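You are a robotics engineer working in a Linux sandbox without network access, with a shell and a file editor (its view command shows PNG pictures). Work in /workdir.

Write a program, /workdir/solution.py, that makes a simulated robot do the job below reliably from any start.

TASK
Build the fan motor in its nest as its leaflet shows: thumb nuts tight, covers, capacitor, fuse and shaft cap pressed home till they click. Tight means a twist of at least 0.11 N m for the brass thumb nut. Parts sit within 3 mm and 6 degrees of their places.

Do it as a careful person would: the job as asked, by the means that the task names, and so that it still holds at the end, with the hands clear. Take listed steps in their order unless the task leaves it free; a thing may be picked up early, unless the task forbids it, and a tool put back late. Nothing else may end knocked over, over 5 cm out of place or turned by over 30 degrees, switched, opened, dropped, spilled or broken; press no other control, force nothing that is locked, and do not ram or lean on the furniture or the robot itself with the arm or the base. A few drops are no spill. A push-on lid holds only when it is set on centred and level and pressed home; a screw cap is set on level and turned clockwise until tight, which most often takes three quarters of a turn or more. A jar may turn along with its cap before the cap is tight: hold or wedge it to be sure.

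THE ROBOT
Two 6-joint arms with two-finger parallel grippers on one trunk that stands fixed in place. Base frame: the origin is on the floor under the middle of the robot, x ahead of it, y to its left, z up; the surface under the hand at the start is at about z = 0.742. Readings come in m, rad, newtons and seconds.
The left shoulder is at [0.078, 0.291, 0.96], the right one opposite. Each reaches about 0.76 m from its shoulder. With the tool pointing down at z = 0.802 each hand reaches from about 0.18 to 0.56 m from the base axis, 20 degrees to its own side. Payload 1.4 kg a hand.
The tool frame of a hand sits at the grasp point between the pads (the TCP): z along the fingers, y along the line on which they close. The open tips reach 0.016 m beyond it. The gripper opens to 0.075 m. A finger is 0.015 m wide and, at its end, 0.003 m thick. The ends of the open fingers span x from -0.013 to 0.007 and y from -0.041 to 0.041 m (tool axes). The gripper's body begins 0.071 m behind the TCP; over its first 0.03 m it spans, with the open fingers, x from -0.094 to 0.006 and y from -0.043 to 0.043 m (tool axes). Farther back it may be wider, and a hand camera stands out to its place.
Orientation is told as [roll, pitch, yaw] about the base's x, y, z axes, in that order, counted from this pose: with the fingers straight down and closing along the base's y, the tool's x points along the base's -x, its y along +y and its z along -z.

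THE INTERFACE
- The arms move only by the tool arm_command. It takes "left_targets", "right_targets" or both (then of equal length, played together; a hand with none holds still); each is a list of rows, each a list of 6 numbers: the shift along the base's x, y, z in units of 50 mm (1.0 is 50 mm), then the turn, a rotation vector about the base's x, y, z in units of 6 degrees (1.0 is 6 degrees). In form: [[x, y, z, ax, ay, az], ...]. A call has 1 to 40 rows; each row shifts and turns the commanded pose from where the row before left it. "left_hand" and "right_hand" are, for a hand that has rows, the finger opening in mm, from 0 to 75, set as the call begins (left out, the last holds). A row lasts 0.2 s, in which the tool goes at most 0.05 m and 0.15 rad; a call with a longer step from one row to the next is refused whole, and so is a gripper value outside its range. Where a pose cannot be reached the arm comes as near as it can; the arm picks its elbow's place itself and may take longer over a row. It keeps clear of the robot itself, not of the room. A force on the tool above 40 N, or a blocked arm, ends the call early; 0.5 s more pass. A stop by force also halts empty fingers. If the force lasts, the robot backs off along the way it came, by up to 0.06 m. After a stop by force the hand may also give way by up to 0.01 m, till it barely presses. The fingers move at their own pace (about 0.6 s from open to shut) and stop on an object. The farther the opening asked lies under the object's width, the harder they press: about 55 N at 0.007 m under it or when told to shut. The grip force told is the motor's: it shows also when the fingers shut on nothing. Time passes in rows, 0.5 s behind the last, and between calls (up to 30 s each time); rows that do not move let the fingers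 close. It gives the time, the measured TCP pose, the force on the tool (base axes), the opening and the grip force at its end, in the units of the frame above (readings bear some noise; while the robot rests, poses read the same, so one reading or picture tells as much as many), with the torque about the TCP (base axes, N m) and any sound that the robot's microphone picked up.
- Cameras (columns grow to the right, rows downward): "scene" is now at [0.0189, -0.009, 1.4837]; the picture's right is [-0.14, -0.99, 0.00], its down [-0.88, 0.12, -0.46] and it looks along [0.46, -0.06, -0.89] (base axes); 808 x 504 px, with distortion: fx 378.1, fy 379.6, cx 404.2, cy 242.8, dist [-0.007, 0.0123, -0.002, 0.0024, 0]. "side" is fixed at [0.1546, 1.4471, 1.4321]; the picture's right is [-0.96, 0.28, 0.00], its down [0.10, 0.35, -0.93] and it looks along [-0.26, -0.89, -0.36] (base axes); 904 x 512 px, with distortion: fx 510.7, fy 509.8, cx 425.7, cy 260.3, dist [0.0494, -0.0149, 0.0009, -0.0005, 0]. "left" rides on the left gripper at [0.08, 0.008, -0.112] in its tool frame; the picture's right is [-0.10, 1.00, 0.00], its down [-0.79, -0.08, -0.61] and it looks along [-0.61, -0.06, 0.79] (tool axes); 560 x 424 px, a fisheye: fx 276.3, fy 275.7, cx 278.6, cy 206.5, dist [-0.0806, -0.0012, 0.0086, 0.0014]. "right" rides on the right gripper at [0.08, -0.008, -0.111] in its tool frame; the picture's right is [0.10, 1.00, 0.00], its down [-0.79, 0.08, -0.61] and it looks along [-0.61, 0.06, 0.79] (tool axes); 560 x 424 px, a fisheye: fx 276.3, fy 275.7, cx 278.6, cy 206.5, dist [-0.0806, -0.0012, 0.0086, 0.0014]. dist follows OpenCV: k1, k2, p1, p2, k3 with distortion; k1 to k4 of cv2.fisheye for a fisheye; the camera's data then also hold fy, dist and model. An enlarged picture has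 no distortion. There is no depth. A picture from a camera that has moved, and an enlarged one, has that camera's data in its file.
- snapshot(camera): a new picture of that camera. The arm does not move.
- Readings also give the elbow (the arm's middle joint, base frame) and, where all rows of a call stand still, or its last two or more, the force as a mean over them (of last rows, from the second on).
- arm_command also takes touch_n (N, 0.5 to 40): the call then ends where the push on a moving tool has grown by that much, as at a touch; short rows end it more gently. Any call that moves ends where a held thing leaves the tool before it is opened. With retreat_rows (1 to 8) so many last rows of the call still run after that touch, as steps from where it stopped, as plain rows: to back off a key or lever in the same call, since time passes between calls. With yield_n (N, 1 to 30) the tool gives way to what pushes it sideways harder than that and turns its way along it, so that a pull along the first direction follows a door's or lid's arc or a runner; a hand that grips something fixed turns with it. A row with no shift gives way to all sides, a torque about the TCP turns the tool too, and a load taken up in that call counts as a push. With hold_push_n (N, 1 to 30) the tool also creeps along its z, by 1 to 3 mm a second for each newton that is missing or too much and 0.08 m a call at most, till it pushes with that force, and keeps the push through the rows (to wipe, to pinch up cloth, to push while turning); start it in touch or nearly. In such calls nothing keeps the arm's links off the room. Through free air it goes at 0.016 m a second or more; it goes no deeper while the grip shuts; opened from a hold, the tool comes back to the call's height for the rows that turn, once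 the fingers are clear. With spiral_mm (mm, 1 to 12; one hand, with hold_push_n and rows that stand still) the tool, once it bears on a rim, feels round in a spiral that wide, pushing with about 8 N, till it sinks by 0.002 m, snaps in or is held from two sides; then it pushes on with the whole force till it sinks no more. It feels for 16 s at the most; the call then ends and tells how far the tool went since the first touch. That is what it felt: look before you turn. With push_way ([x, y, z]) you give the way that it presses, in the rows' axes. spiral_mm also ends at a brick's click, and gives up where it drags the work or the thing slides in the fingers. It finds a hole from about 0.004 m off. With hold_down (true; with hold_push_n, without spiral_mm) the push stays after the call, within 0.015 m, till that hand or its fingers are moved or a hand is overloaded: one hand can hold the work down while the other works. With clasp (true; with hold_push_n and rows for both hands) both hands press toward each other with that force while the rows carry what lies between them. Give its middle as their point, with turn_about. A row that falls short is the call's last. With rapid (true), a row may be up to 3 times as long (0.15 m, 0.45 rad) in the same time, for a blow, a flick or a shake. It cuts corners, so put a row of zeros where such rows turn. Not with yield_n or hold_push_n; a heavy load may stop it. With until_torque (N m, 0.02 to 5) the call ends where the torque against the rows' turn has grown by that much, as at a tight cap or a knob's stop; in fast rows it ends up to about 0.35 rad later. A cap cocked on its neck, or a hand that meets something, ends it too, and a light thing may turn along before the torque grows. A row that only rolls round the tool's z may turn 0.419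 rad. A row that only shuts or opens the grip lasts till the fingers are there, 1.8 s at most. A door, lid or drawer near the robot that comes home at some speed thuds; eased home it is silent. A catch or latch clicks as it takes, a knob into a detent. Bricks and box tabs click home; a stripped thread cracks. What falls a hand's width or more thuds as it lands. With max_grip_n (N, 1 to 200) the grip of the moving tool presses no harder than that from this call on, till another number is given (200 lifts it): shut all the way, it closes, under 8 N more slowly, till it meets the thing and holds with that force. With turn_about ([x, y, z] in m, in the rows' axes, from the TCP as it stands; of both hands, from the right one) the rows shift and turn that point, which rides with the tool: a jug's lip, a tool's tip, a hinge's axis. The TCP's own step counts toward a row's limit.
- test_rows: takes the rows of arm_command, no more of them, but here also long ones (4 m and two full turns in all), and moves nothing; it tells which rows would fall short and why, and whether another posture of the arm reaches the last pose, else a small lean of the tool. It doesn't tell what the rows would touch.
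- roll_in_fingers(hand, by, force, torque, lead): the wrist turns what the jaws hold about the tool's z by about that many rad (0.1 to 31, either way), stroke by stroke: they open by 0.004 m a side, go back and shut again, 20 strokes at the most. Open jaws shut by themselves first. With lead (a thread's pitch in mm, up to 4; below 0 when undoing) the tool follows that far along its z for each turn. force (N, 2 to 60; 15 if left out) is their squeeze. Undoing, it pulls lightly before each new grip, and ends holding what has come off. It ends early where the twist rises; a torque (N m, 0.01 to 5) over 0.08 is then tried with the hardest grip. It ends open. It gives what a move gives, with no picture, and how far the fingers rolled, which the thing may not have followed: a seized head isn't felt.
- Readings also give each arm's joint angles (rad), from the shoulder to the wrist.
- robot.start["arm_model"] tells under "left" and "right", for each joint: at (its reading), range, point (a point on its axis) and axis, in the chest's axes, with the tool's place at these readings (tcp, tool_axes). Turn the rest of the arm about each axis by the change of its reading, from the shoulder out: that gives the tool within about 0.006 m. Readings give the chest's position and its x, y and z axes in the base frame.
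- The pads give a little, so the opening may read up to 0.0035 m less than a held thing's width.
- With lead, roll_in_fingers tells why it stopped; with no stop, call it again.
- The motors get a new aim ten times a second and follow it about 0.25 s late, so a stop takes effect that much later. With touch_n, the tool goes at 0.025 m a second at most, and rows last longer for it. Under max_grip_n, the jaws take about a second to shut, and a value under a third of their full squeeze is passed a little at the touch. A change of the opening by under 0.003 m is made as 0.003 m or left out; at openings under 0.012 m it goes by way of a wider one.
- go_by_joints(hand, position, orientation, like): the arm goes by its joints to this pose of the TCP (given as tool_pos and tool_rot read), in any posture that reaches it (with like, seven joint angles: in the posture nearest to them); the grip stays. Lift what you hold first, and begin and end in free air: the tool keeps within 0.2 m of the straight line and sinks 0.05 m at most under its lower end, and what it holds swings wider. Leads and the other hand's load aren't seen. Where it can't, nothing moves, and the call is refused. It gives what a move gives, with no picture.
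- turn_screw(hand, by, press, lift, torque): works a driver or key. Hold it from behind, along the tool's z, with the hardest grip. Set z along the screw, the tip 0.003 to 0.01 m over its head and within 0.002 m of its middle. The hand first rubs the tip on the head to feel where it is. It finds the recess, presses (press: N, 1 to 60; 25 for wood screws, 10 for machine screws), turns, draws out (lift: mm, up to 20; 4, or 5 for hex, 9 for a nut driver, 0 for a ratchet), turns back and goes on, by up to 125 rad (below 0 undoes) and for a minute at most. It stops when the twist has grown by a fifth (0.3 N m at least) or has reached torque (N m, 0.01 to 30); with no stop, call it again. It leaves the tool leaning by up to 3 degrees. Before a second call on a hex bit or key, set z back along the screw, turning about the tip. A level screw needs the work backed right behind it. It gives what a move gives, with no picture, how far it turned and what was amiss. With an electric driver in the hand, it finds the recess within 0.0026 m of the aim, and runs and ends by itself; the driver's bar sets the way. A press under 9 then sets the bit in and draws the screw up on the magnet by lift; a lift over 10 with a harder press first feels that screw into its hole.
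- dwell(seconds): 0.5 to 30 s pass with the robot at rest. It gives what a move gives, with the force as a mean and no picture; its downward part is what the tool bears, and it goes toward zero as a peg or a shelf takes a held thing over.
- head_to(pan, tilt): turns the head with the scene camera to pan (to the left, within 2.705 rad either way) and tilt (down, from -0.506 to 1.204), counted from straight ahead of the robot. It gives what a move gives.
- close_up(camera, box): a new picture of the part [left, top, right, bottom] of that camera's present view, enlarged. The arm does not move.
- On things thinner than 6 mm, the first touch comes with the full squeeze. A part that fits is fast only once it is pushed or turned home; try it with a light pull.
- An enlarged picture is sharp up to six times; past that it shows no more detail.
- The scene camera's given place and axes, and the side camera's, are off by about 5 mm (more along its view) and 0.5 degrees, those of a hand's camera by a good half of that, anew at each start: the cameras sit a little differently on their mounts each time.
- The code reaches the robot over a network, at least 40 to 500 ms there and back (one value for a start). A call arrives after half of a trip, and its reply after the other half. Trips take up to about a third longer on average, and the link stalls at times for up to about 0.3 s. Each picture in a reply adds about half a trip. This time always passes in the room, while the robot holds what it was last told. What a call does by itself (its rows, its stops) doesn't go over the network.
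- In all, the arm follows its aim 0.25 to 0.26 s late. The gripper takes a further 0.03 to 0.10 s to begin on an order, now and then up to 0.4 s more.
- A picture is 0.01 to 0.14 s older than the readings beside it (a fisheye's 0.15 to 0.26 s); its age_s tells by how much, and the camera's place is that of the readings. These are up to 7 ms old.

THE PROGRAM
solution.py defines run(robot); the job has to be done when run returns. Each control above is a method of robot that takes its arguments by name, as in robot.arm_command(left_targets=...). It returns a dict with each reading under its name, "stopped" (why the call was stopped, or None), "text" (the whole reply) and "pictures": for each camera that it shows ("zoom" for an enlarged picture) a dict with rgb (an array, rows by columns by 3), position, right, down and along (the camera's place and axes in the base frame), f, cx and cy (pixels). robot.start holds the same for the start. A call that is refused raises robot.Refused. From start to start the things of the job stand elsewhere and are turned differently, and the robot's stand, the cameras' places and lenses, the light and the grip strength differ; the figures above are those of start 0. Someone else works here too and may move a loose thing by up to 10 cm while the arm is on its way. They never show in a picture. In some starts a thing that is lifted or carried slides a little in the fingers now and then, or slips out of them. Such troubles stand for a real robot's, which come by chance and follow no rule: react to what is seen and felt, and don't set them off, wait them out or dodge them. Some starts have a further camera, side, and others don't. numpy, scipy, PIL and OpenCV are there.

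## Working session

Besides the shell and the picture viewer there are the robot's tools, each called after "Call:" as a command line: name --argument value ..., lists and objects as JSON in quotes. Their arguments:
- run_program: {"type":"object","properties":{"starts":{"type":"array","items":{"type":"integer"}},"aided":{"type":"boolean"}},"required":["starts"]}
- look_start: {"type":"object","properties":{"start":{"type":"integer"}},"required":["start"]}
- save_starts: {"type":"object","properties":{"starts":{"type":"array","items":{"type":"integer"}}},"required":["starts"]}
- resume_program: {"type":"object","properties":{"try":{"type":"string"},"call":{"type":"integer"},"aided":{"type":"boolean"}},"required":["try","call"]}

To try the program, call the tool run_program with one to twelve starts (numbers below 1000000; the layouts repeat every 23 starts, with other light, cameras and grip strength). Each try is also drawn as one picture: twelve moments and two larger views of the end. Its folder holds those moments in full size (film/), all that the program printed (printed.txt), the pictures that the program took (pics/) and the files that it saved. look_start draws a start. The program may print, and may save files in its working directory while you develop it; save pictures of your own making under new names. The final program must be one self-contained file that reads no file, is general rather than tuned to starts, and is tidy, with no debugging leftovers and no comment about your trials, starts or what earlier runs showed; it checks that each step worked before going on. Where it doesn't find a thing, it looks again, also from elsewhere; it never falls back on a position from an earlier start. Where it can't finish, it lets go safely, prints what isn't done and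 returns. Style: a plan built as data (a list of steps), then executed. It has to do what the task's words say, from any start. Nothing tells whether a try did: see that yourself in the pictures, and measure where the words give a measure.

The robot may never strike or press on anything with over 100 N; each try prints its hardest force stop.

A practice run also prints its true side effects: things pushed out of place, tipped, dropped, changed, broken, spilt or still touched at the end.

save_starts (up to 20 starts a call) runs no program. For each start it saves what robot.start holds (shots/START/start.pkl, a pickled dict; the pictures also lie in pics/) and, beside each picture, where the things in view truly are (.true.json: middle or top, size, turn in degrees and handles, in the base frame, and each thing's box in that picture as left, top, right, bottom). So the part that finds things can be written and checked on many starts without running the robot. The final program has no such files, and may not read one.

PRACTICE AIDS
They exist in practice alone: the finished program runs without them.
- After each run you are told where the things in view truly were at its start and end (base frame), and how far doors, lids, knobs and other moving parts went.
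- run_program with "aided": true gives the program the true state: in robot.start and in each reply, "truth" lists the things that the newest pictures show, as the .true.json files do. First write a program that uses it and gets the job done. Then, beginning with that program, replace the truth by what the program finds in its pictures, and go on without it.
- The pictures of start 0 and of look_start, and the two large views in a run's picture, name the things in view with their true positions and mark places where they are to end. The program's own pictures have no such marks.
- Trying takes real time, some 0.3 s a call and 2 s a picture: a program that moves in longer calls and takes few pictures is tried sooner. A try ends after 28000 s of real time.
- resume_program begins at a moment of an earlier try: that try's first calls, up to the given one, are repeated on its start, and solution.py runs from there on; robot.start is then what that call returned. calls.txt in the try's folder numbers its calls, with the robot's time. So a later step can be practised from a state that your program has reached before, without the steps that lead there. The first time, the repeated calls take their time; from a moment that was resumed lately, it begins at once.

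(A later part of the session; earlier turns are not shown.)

View /workdir/runs/003_start1/film.png

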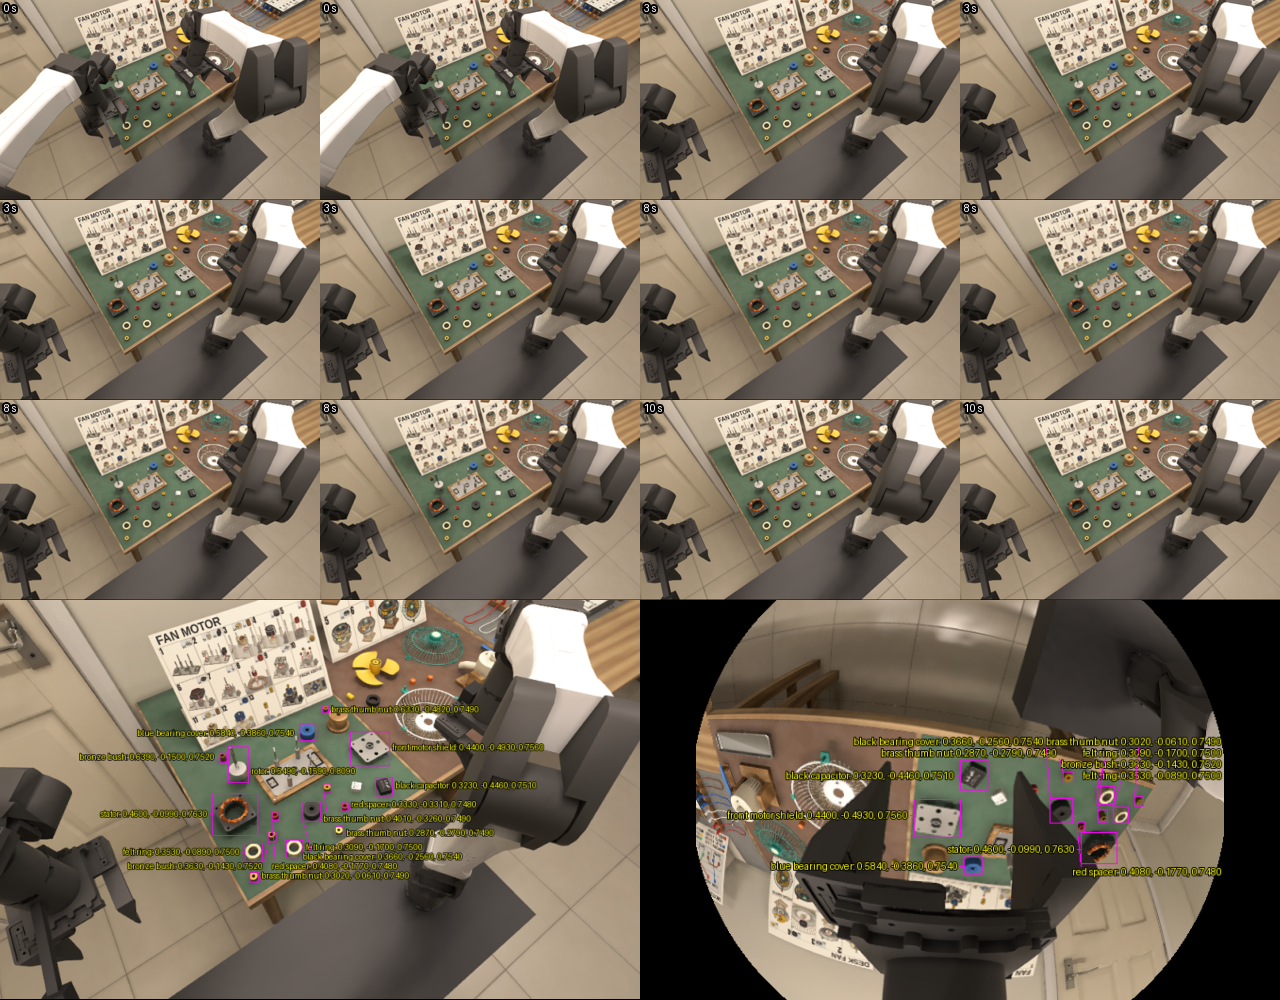

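View /workdir/runs/003_start1/pics/003_zoom.png

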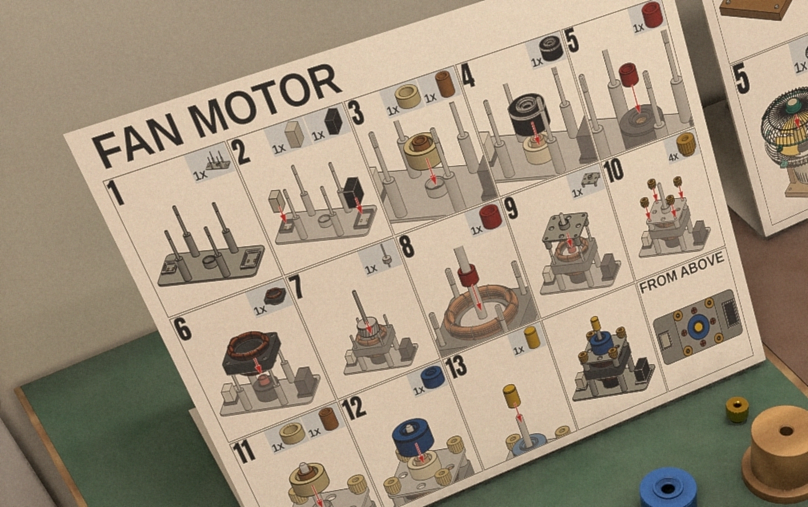

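View /workdir/runs/003_start1/pics/004_zoom.png

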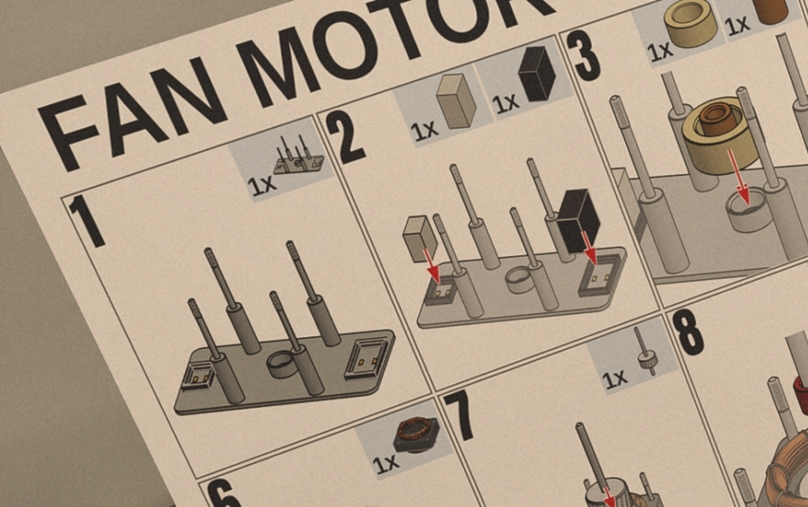

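View /workdir/runs/003_start1/pics/005_zoom.png

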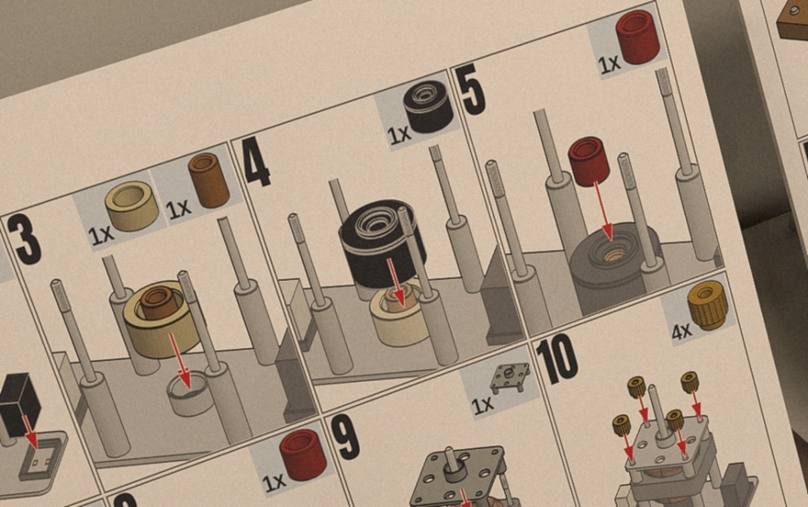

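View /workdir/runs/003_start1/pics/006_zoom.png

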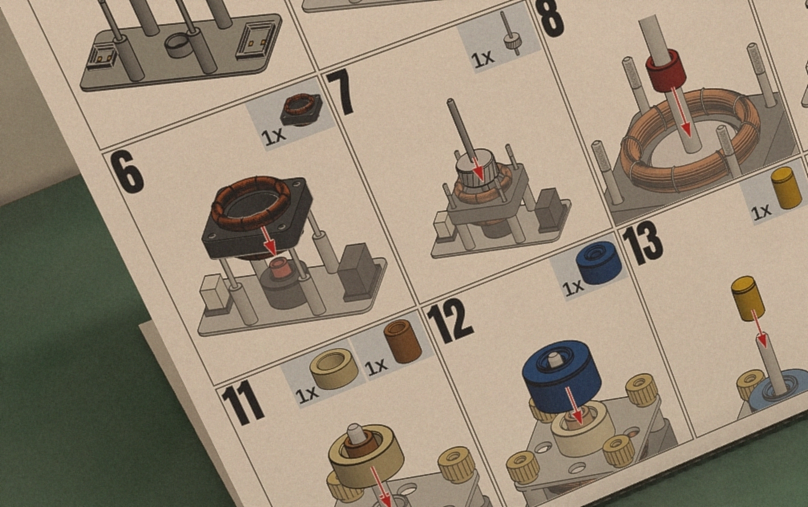

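View /workdir/runs/003_start1/pics/007_zoom.png

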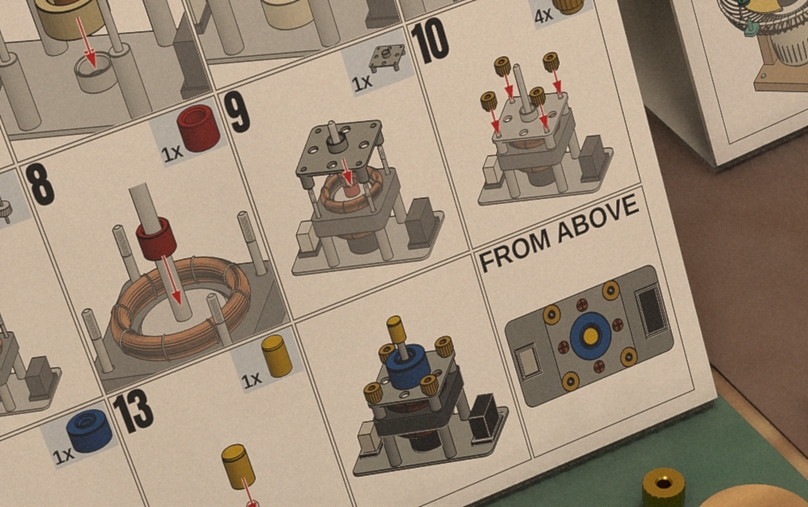

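View /workdir/runs/003_start1/pics/008_zoom.png

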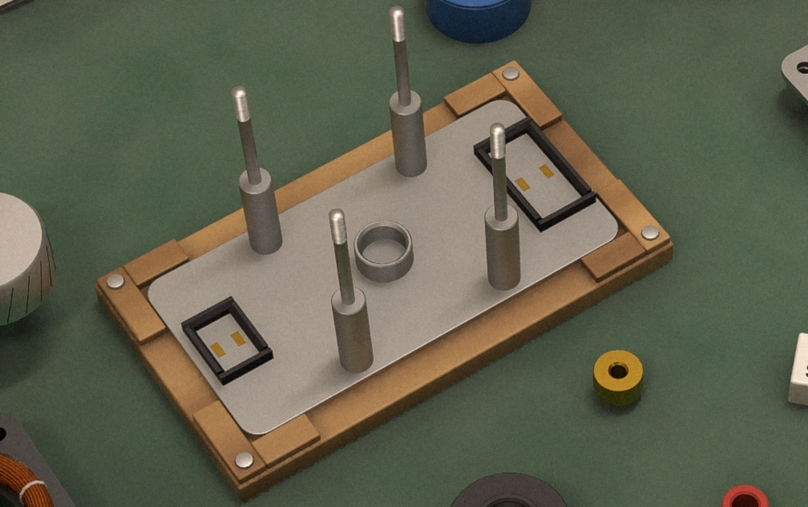

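View /workdir/runs/003_start1/pics/009_zoom.png

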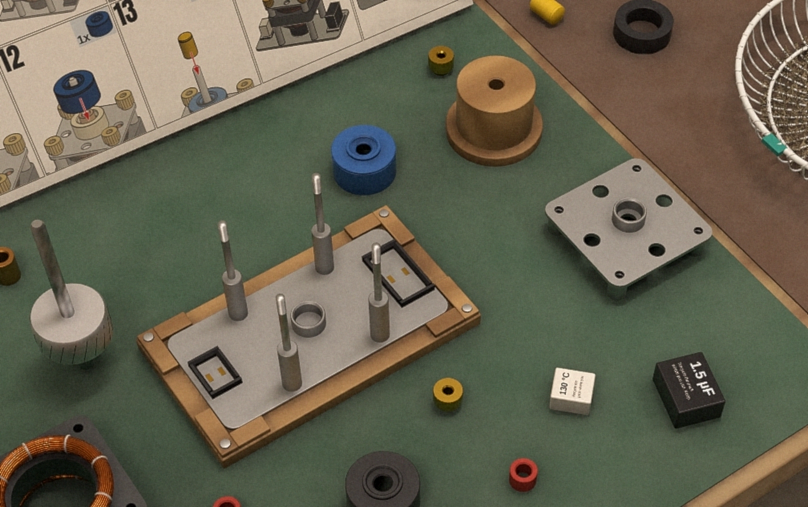

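View /workdir/runs/003_start1/pics/011_zoom.png

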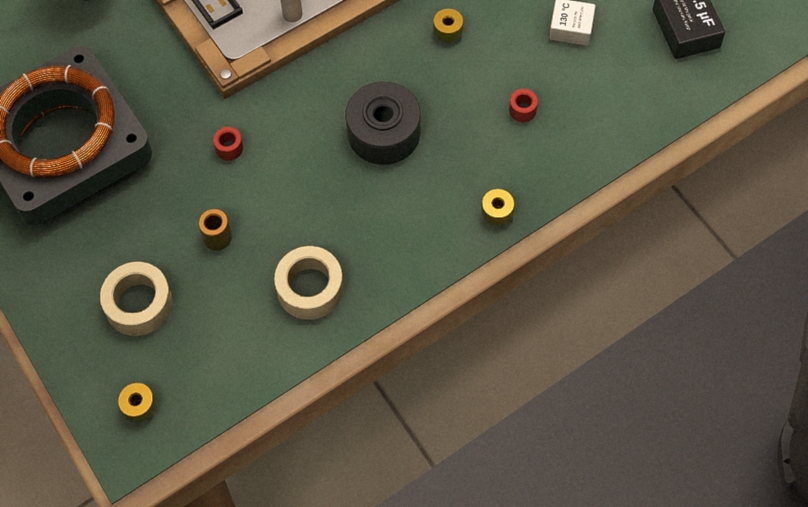

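```bash
cd /workdir; cat > survey2.py <<'E'
import pickle,json,numpy as np
for s in range(20):
    th={}
    for c in ['scene','left','right','side']:
        t=json.load(open(f'shots/{s}/pics/000_{c}.true.json'))
        for x in t['things']:
            th[(x['name'],tuple(x['centre']))]=x
    print('---',s,len(th))
    print('  '+'; '.join(f"{x['name'].split()[-1] if 'cover' not in x['name'] else x['name'].split()[0]} {x['centre'][0]:.2f},{x['centre'][1]:.2f}"+(f" yaw{x['yaw']}" if x['name'] in('stator','front motor shield','black capacitor') else '')+(f" TILT{x['tilt']} yaw{x['yaw']} z{x['centre'][2]} {x['foot_top_z']}" if x['tilt'] else '') for x in th.values()))
E
python3 survey2.py
```

```text
--- 0 16
  stator 0.41,0.20 yaw93.0; rotor 0.23,-0.09; shield 0.38,-0.15 yaw-91.0; bush 0.33,0.23; ring 0.33,0.17; spacer 0.46,-0.11; bush 0.54,0.21; ring 0.26,0.17; spacer 0.49,0.25; nut 0.52,0.01; nut 0.53,-0.27; nut 0.50,-0.11; nut 0.31,-0.07; black 0.31,0.09; blue 0.26,-0.18; capacitor 0.29,0.00 yaw65.0 TILT90 yaw65.0 z0.751 [0.742, 0.76]
--- 1 16
  stator 0.46,-0.10 yaw-90.0; rotor 0.55,-0.16; shield 0.44,-0.49 yaw-91.0; bush 0.64,-0.15; ring 0.35,-0.09; spacer 0.41,-0.18; bush 0.36,-0.14; ring 0.31,-0.17; spacer 0.33,-0.33; nut 0.30,-0.06; nut 0.40,-0.33; nut 0.29,-0.28; nut 0.63,-0.48; black 0.37,-0.26; blue 0.58,-0.39; capacitor 0.32,-0.45 yaw88.0 TILT90 yaw88.0 z0.751 [0.742, 0.76]
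--- 2 16
  stator 0.42,0.13 yaw-100.0; rotor 0.67,-0.06; shield 0.64,-0.23 yaw15.0; bush 0.28,-0.04; ring 0.55,0.08; spacer 0.30,0.04; bush 0.46,-0.08; ring 0.37,0.02; spacer 0.42,-0.06; nut 0.59,-0.13; nut 0.53,-0.16; nut 0.62,0.01; nut 0.56,-0.20; black 0.36,-0.08; blue 0.46,-0.14; capacitor 0.50,-0.24 yaw13.0 TILT90 yaw13.0 z0.751 [0.742, 0.76]
--- 3 16
  stator 0.43,0.14 yaw-84.0; rotor 0.61,-0.01; shield 0.41,-0.22 yaw-89.0; bush 0.46,-0.15; ring 0.52,0.12; spacer 0.29,-0.16; bush 0.62,0.15; ring 0.32,0.07; spacer 0.62,0.10; nut 0.48,-0.29; nut 0.57,-0.15; nut 0.63,-0.15; nut 0.40,-0.03; black 0.33,-0.01; blue 0.28,-0.30; capacitor 0.29,-0.22 yaw93.0 TILT90 yaw93.0 z0.751 [0.742, 0.76]
--- 4 16
  stator 0.46,-0.10 yaw-90.0; rotor 0.33,-0.63 TILT90 yaw152.0 z0.765 [0.738, 0.791]; shield 0.45,-0.47 yaw170.0; bush 0.32,-0.24; ring 0.61,-0.28; spacer 0.37,-0.26; bush 0.66,-0.22; ring 0.58,-0.35; spacer 0.31,-0.19; nut 0.32,-0.08; nut 0.36,-0.38; nut 0.37,-0.32; nut 0.53,-0.54; black 0.64,-0.16; blue 0.38,-0.19; capacitor 0.32,-0.33 yaw-94.0 TILT90 yaw-94.0 z0.751 [0.742, 0.76]
--- 5 16
  stator 0.46,-0.13 yaw150.0; rotor 0.47,-0.41; shield 0.37,-0.50 yaw88.0; bush 0.24,-0.21; ring 0.21,-0.10; spacer 0.47,-0.29; bush 0.18,-0.38; ring 0.34,-0.08; spacer 0.19,-0.23; nut 0.27,-0.44; nut 0.22,-0.16; nut 0.33,-0.43; nut 0.22,-0.42; black 0.29,-0.20; blue 0.24,-0.31; capacitor 0.29,-0.38 yaw-66.0 TILT90 yaw-66.0 z0.751 [0.742, 0.76]
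--- 6 16
  stator 0.35,0.28 yaw-47.0; rotor 0.65,0.07 TILT90 yaw-134.0 z0.764 [0.738, 0.791]; shield 0.56,-0.11 yaw144.0; bush 0.28,0.11; ring 0.31,0.18; spacer 0.30,0.03; bush 0.24,0.09; ring 0.33,-0.05; spacer 0.54,0.01; nut 0.25,0.15; nut 0.49,-0.23; nut 0.59,0.13; nut 0.46,-0.16; black 0.41,-0.11; blue 0.48,-0.04; capacitor 0.39,-0.01 yaw23.0 TILT90 yaw23.0 z0.751 [0.742, 0.76]
--- 7 16
  stator 0.34,0.16 yaw149.0; rotor 0.67,0.14 TILT90 yaw30.0 z0.764 [0.738, 0.791]; shield 0.65,-0.07 yaw-77.0; bush 0.54,0.29; ring 0.28,0.10; spacer 0.44,0.00; bush 0.53,0.21; ring 0.45,0.18; spacer 0.69,0.08; nut 0.64,0.12; nut 0.41,-0.06; nut 0.45,-0.09; nut 0.55,-0.15; black 0.38,0.02; blue 0.50,-0.04; capacitor 0.62,-0.17 yaw-122.0 TILT90 yaw-122.0 z0.751 [0.742, 0.76]
--- 8 16
  stator 0.54,0.12 yaw-114.0; rotor 0.61,-0.26; shield 0.47,-0.29 yaw-108.0; bush 0.48,0.03; ring 0.35,0.10; spacer 0.65,0.05; bush 0.45,-0.07; ring 0.38,-0.30; spacer 0.44,0.09; nut 0.36,-0.20; nut 0.44,0.03; nut 0.56,-0.34; nut 0.35,-0.10; black 0.40,-0.04; blue 0.43,-0.14; capacitor 0.64,-0.17 yaw63.0 TILT90 yaw63.0 z0.751 [0.742, 0.76]
--- 9 16
  stator 0.37,0.23 yaw24.0; rotor 0.71,-0.01; shield 0.50,-0.11 yaw145.0; bush 0.27,0.03; ring 0.30,0.09; spacer 0.25,0.17; bush 0.23,0.14; ring 0.55,0.17; spacer 0.41,-0.06; nut 0.59,0.07; nut 0.69,-0.05; nut 0.59,-0.15; nut 0.46,-0.21; black 0.32,-0.03; blue 0.36,0.04; capacitor 0.44,0.00 yaw38.0 TILT90 yaw38.0 z0.751 [0.742, 0.76]
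--- 10 16
  stator 0.36,0.04 yaw-136.0; rotor 0.64,-0.03; shield 0.59,-0.24 yaw131.0; bush 0.26,0.01; ring 0.42,-0.17; spacer 0.53,0.08; bush 0.44,0.23; ring 0.31,-0.05; spacer 0.44,-0.07; nut 0.50,-0.29; nut 0.52,-0.18; nut 0.64,-0.16; nut 0.61,0.06; black 0.48,-0.22; blue 0.48,0.12; capacitor 0.37,-0.11 yaw-135.0 TILT90 yaw-135.0 z0.751 [0.742, 0.76]
--- 11 16
  stator 0.46,0.25 yaw-90.0; rotor 0.53,-0.24 TILT90 yaw166.0 z0.764 [0.733, 0.795]; shield 0.46,-0.13 yaw-83.0; bush 0.63,0.17; ring 0.33,0.10; spacer 0.38,0.27; bush 0.33,-0.08; ring 0.33,0.19; spacer 0.34,0.03; nut 0.38,-0.16; nut 0.42,0.03; nut 0.49,-0.05; nut 0.50,-0.22; black 0.39,0.17; blue 0.62,0.01; capacitor 0.33,-0.03 yaw-21.0 TILT90 yaw-21.0 z0.751 [0.742, 0.76]
--- 12 16
  stator 0.45,0.08 yaw127.0; rotor 0.76,-0.16; shield 0.64,-0.24 yaw-61.0; bush 0.26,-0.01; ring 0.41,-0.19; spacer 0.52,-0.31; bush 0.59,0.04; ring 0.38,0.02; spacer 0.48,-0.23; nut 0.55,0.08; nut 0.79,-0.15; nut 0.63,-0.01; nut 0.53,-0.19; black 0.47,-0.14; blue 0.61,-0.36; capacitor 0.38,-0.12 yaw19.0 TILT90 yaw19.0 z0.751 [0.742, 0.76]
--- 13 16
  stator 0.36,0.23 yaw-45.0; rotor 0.58,0.20; shield 0.60,-0.04 yaw-57.0; bush 0.44,-0.05; ring 0.28,0.11; spacer 0.40,-0.09; bush 0.22,0.10; ring 0.45,0.30; spacer 0.34,0.09; nut 0.62,0.13; nut 0.72,-0.07; nut 0.48,0.26; nut 0.55,-0.22; black 0.59,-0.18; blue 0.40,0.06; capacitor 0.51,-0.12 yaw-130.0 TILT90 yaw-130.0 z0.751 [0.742, 0.76]
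--- 14 16
  stator 0.51,0.23 yaw48.0; rotor 0.75,-0.01 TILT90 yaw177.0 z0.764 [0.733, 0.795]; shield 0.53,-0.12 yaw47.0; bush 0.41,0.15; ring 0.42,0.01; spacer 0.40,0.28; bush 0.50,0.07; ring 0.48,-0.00; spacer 0.42,-0.19; nut 0.61,-0.21; nut 0.63,0.19; nut 0.37,0.10; nut 0.53,-0.01; black 0.48,0.12; blue 0.69,0.14; capacitor 0.40,-0.11 yaw105.0 TILT90 yaw105.0 z0.751 [0.742, 0.76]
--- 15 16
  stator 0.48,0.19 yaw-45.0; rotor 0.30,-0.25; shield 0.41,-0.20 yaw-91.0; bush 0.58,0.04; ring 0.30,0.16; spacer 0.30,-0.10; bush 0.45,0.11; ring 0.57,-0.03; spacer 0.36,0.11; nut 0.56,-0.31; nut 0.29,-0.22; nut 0.35,-0.31; nut 0.39,0.02; black 0.32,0.05; blue 0.37,-0.09; capacitor 0.57,-0.16 yaw-65.0 TILT90 yaw-65.0 z0.751 [0.742, 0.76]
--- 16 16
  stator 0.33,0.04 yaw-38.0; rotor 0.44,-0.22; shield 0.55,-0.23 yaw129.0; bush 0.44,0.10; ring 0.42,0.17; spacer 0.35,-0.11; bush 0.32,-0.06; ring 0.25,-0.01; spacer 0.31,-0.13; nut 0.56,0.04; nut 0.45,-0.11; nut 0.60,-0.17; nut 0.50,-0.15; black 0.66,-0.05; blue 0.38,-0.04; capacitor 0.39,-0.15 yaw46.0 TILT90 yaw46.0 z0.751 [0.742, 0.76]
--- 17 16
  stator 0.36,0.08 yaw136.0; rotor 0.52,-0.32; shield 0.61,-0.15 yaw47.0; bush 0.39,0.15; ring 0.53,0.08; spacer 0.66,-0.26; bush 0.30,-0.08; ring 0.26,-0.03; spacer 0.51,-0.25; nut 0.47,-0.22; nut 0.60,-0.33; nut 0.56,-0.21; nut 0.75,-0.15; black 0.43,-0.17; blue 0.34,-0.04; capacitor 0.40,-0.09 yaw-148.0 TILT90 yaw-148.0 z0.751 [0.742, 0.76]
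--- 18 16
  stator 0.41,0.26 yaw65.0; rotor 0.36,-0.18; shield 0.39,-0.08 yaw-101.0; bush 0.30,0.26; ring 0.41,0.03; spacer 0.30,0.10; bush 0.51,0.23; ring 0.58,0.21; spacer 0.34,0.00; nut 0.61,0.09; nut 0.30,0.01; nut 0.39,0.16; nut 0.33,0.20; black 0.40,0.10; blue 0.58,-0.04; capacitor 0.28,-0.06 yaw-180.0 TILT90 yaw-180.0 z0.751 [0.742, 0.76]
--- 19 16
  stator 0.45,0.30 yaw54.0; rotor 0.78,0.02; shield 0.65,0.02 yaw-55.0; bush 0.43,0.21; ring 0.28,0.20; spacer 0.68,0.18; bush 0.43,0.05; ring 0.37,0.24; spacer 0.40,0.00; nut 0.64,0.21; nut 0.66,-0.14; nut 0.61,-0.14; nut 0.43,-0.02; black 0.30,0.13; blue 0.46,0.11; capacitor 0.55,-0.01 yaw151.0 TILT90 yaw151.0 z0.751 [0.742, 0.76]
```

View /workdir/pics/m4.png

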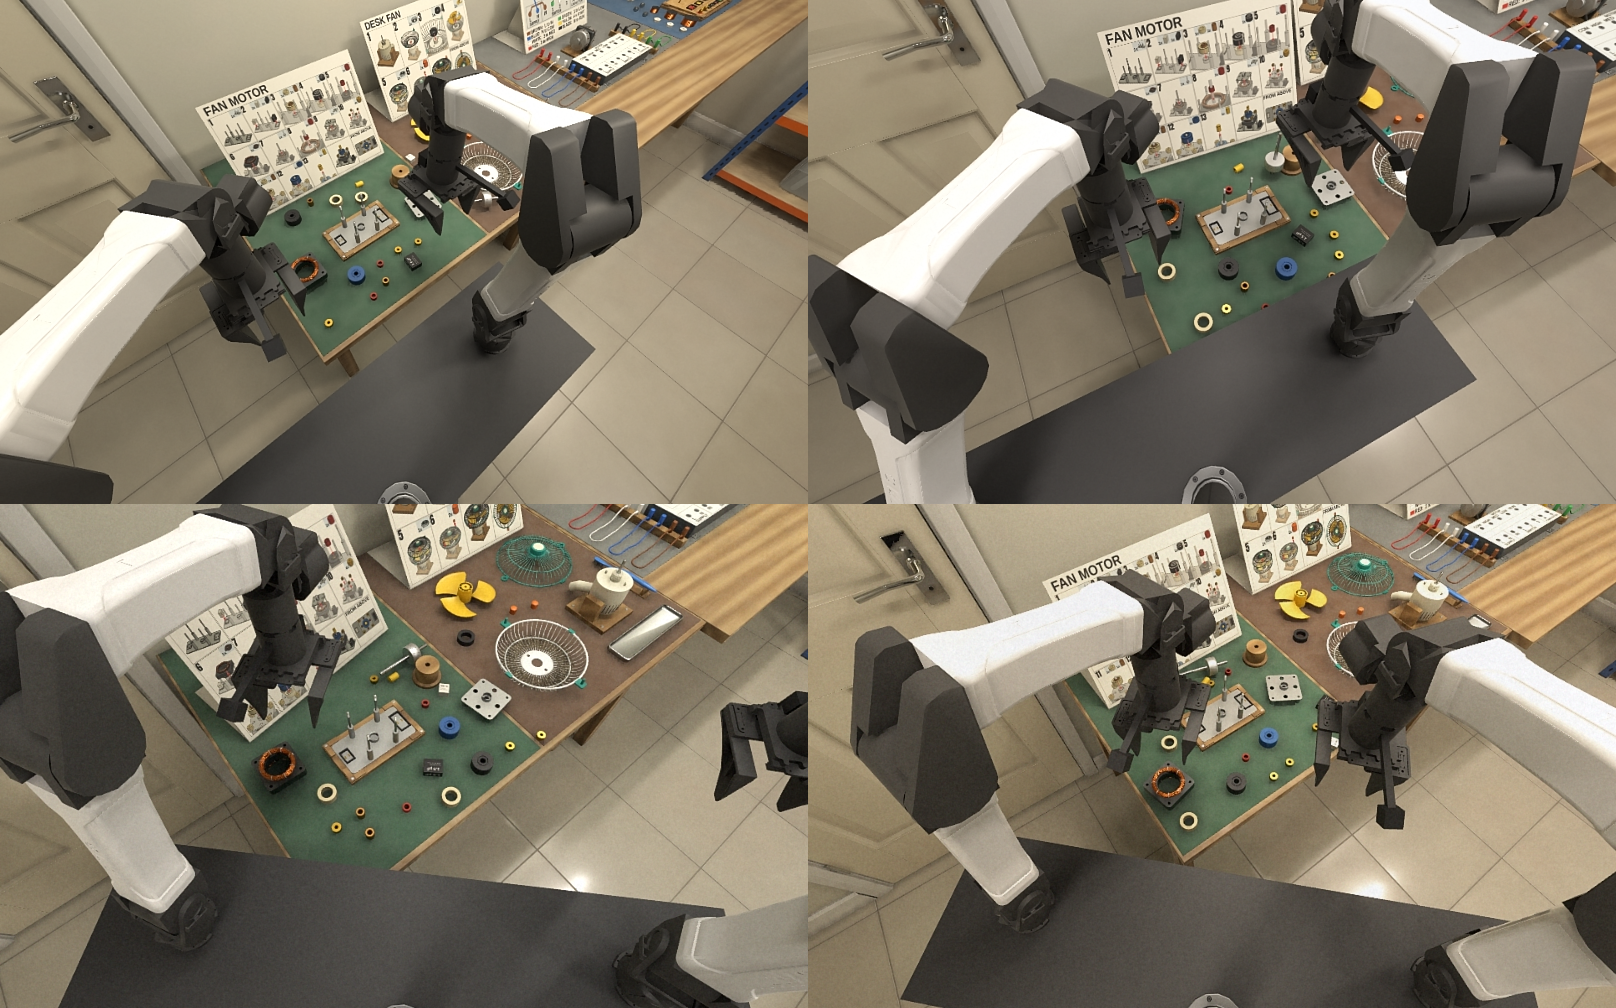

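```bash
cd /workdir; mkdir -p dev; cat > dev/kin0.py <<'E'
import pickle,numpy as np
from scipy.spatial.transform import Rotation as Rot
np.set_printoptions(precision=4,suppress=True,linewidth=160)
def fk(m,q):
    R=np.eye(3);t=np.zeros(3);pts=[];axs=[]
    for p,a,q0,qq in zip(m['point'],m['axis'],m['at'],q):
        p=np.array(p);a=np.array(a,float)
        pts.append(R@p+t);axs.append(R@a)
        if not a.any(): continue
        r=Rot.from_rotvec(a/np.linalg.norm(a)*(qq-q0)).as_matrix()
        t=t+R@(p-r@p);R=R@r
    return R@np.array(m['tcp'])+t,R@np.array(m['tool_axes']).T,np.array(pts),np.array(axs)
if __name__=='__main__':
  for s in (0,1,5):
    d=pickle.load(open(f'shots/{s}/start.pkl','rb'))
    for h in ('left','right'):
        m=d['arm_model'][h]
        p,R,pts,axs=fk(m,[0,0,0,np.pi/2,0,np.pi/2,0])
        print(s,h,p);print(R.round(4).tolist());print(pts.round(4).tolist());print(axs.round(4).tolist())
E
python3 dev/kin0.py
cat > solution.py <<'E'
import numpy as np, pickle, time, os
def run(robot):
    r=robot.start
    print(os.getcwd(), os.cpu_count(), os.path.exists('/workdir/dev'))
    rows={}
    for h,s in (('left',1),('right',-1)):
        p=np.array(r[h+'_tool_pos']); sh=np.array([0.06,0.3*s,0])
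        a0=np.arctan2(p[1]-sh[1],p[0]-sh[0]); r0=np.hypot(*(p-sh)[:2])
        n=14; out=[]; prev=p; pa=0
        for i in range(1,n+1):
            u=i/n; a=a0+(s*1.35-a0)*u; rr=r0+(0.22-r0)*min(1,2*u)
            q=np.array([sh[0]+rr*np.cos(a),sh[1]+rr*np.sin(a),p[2]+(1.0-p[2])*u])
            yaw=s*1.35*u
            out.append(list((q-prev)/0.05)+[0,0,(yaw-pa)/np.radians(6)]); prev=q; pa=yaw
        if max(np.linalg.norm(o[:3]) for o in out)>1: print('long')
        rows[h]=[[x/2 for x in o] for o in out for _ in range(2)]
    t=time.time()
    r=robot.arm_command(left_targets=rows['left'],right_targets=rows['right'])
    print(r['text'],time.time()-t)
    pan=r['head pan, tilt'][0]
    t=time.time()
    r=robot.snapshot(camera='scene'); print(time.time()-t)
    for box in ([190,100,460,270],[400,100,670,270],[190,230,460,400],[400,230,670,400]):
        t=time.time()
        r=robot.close_up(camera='scene',box=box); print(time.time()-t)
E
```

```text
0 left [0.5652 0.3    0.28  ]
[[-0.0, -0.0001, 1.0], [0.0001, 1.0, 0.0], [-1.0, 0.0001, -0.0001]]
[[0.06, 0.3, -0.0409], [0.08, 0.3, 0.0], [0.08, 0.3, 0.0], [0.08, 0.3, 0.264], [0.3249, 0.3, 0.324], [0.399, 0.3, 0.3636], [0.4343, 0.3, 0.324]]
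[[0.0, 0.0, -1.0], [-0.0, 1.0, 0.0], [0.0, 0.0, 0.0], [-0.0, 1.0, -0.0], [-0.0, 1.0, -0.0], [-0.0, -0.0, 1.0001], [-1.0, -0.0, 0.0001]]
0 right [ 0.5652 -0.3     0.28  ]
[[0.0001, -0.0001, 1.0], [0.0, 1.0, 0.0], [-1.0001, 0.0, 0.0001]]
[[0.06, -0.3, -0.0409], [0.08, -0.3, 0.0], [0.08, -0.3, 0.0], [0.08, -0.3, 0.264], [0.325, -0.2999, 0.324], [0.3989, -0.3, 0.3635], [0.4343, -0.3, 0.324]]
[[0.0, 0.0, 1.0], [-0.0, 1.0, 0.0], [0.0, 0.0, 0.0], [-0.0, 1.0, -0.0], [-0.0, 1.0, -0.0], [0.0001, 0.0, -1.0], [1.0, 0.0, 0.0001]]
1 left [0.5653 0.3    0.2801]
[[0.0002, 0.0001, 1.0], [0.0, 1.0, -0.0001], [-1.0, -0.0001, 0.0002]]
[[0.06, 0.3, -0.0409], [0.08, 0.3, 0.0], [0.08, 0.3, 0.0], [0.0799, 0.3, 0.264], [0.325, 0.3, 0.324], [0.3989, 0.3, 0.3635], [0.4343, 0.3, 0.3241]]
[[0.0, 0.0, -1.0], [-0.0, 1.0, 0.0], [0.0, 0.0, 0.0], [-0.0, 1.0, -0.0], [-0.0, 1.0, -0.0], [-0.0001, -0.0, 1.0], [-1.0, 0.0001, -0.0002]]
1 right [ 0.5653 -0.3     0.28  ]
[[-0.0001, 0.0, 1.0], [-0.0001, 1.0, -0.0001], [-1.0, -0.0001, -0.0]]
[[0.06, -0.3, -0.0409], [0.08, -0.3, -0.0], [0.08, -0.3, -0.0], [0.08, -0.3, 0.264], [0.325, -0.3, 0.324], [0.399, -0.3, 0.3635], [0.4343, -0.3, 0.324]]
[[0.0, 0.0, 1.0], [-0.0, 1.0, 0.0], [0.0, 0.0, 0.0], [-0.0, 1.0, 0.0], [-0.0, 1.0, -0.0], [-0.0001, -0.0, -1.0], [1.0, -0.0001, -0.0]]
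5 left [0.5653 0.3    0.2801]
[[0.0, 0.0, 1.0], [-0.0, 1.0, -0.0], [-1.0, -0.0, -0.0]]
[[0.06, 0.3, -0.0409], [0.08, 0.3, 0.0], [0.08, 0.3, 0.0], [0.08, 0.2999, 0.264], [0.325, 0.3, 0.3241], [0.3991, 0.3, 0.3636], [0.4343, 0.3, 0.3241]]
[[0.0, 0.0, -1.0], [0.0, 0.9999, 0.0], [0.0, 0.0, 0.0], [0.0, 0.9999, 0.0], [0.0, 0.9999, 0.0], [-0.0, 0.0, 1.0], [-1.0, 0.0, 0.0]]
5 right [ 0.5653 -0.3     0.2801]
[[0.0, 0.0001, 1.0], [-0.0001, 1.0, -0.0], [-1.0001, -0.0001, 0.0001]]
[[0.06, -0.3, -0.0409], [0.08, -0.3, 0.0], [0.08, -0.3, 0.0], [0.0801, -0.3, 0.264], [0.325, -0.3, 0.324], [0.3991, -0.3, 0.3635], [0.4343, -0.3, 0.324]]
[[0.0, 0.0, 1.0], [-0.0, 1.0, 0.0], [0.0, 0.0, 0.0], [-0.0, 1.0, -0.0], [-0.0, 1.0, -0.0], [0.0001, 0.0, -1.0], [1.0, -0.0, 0.0001]]
```

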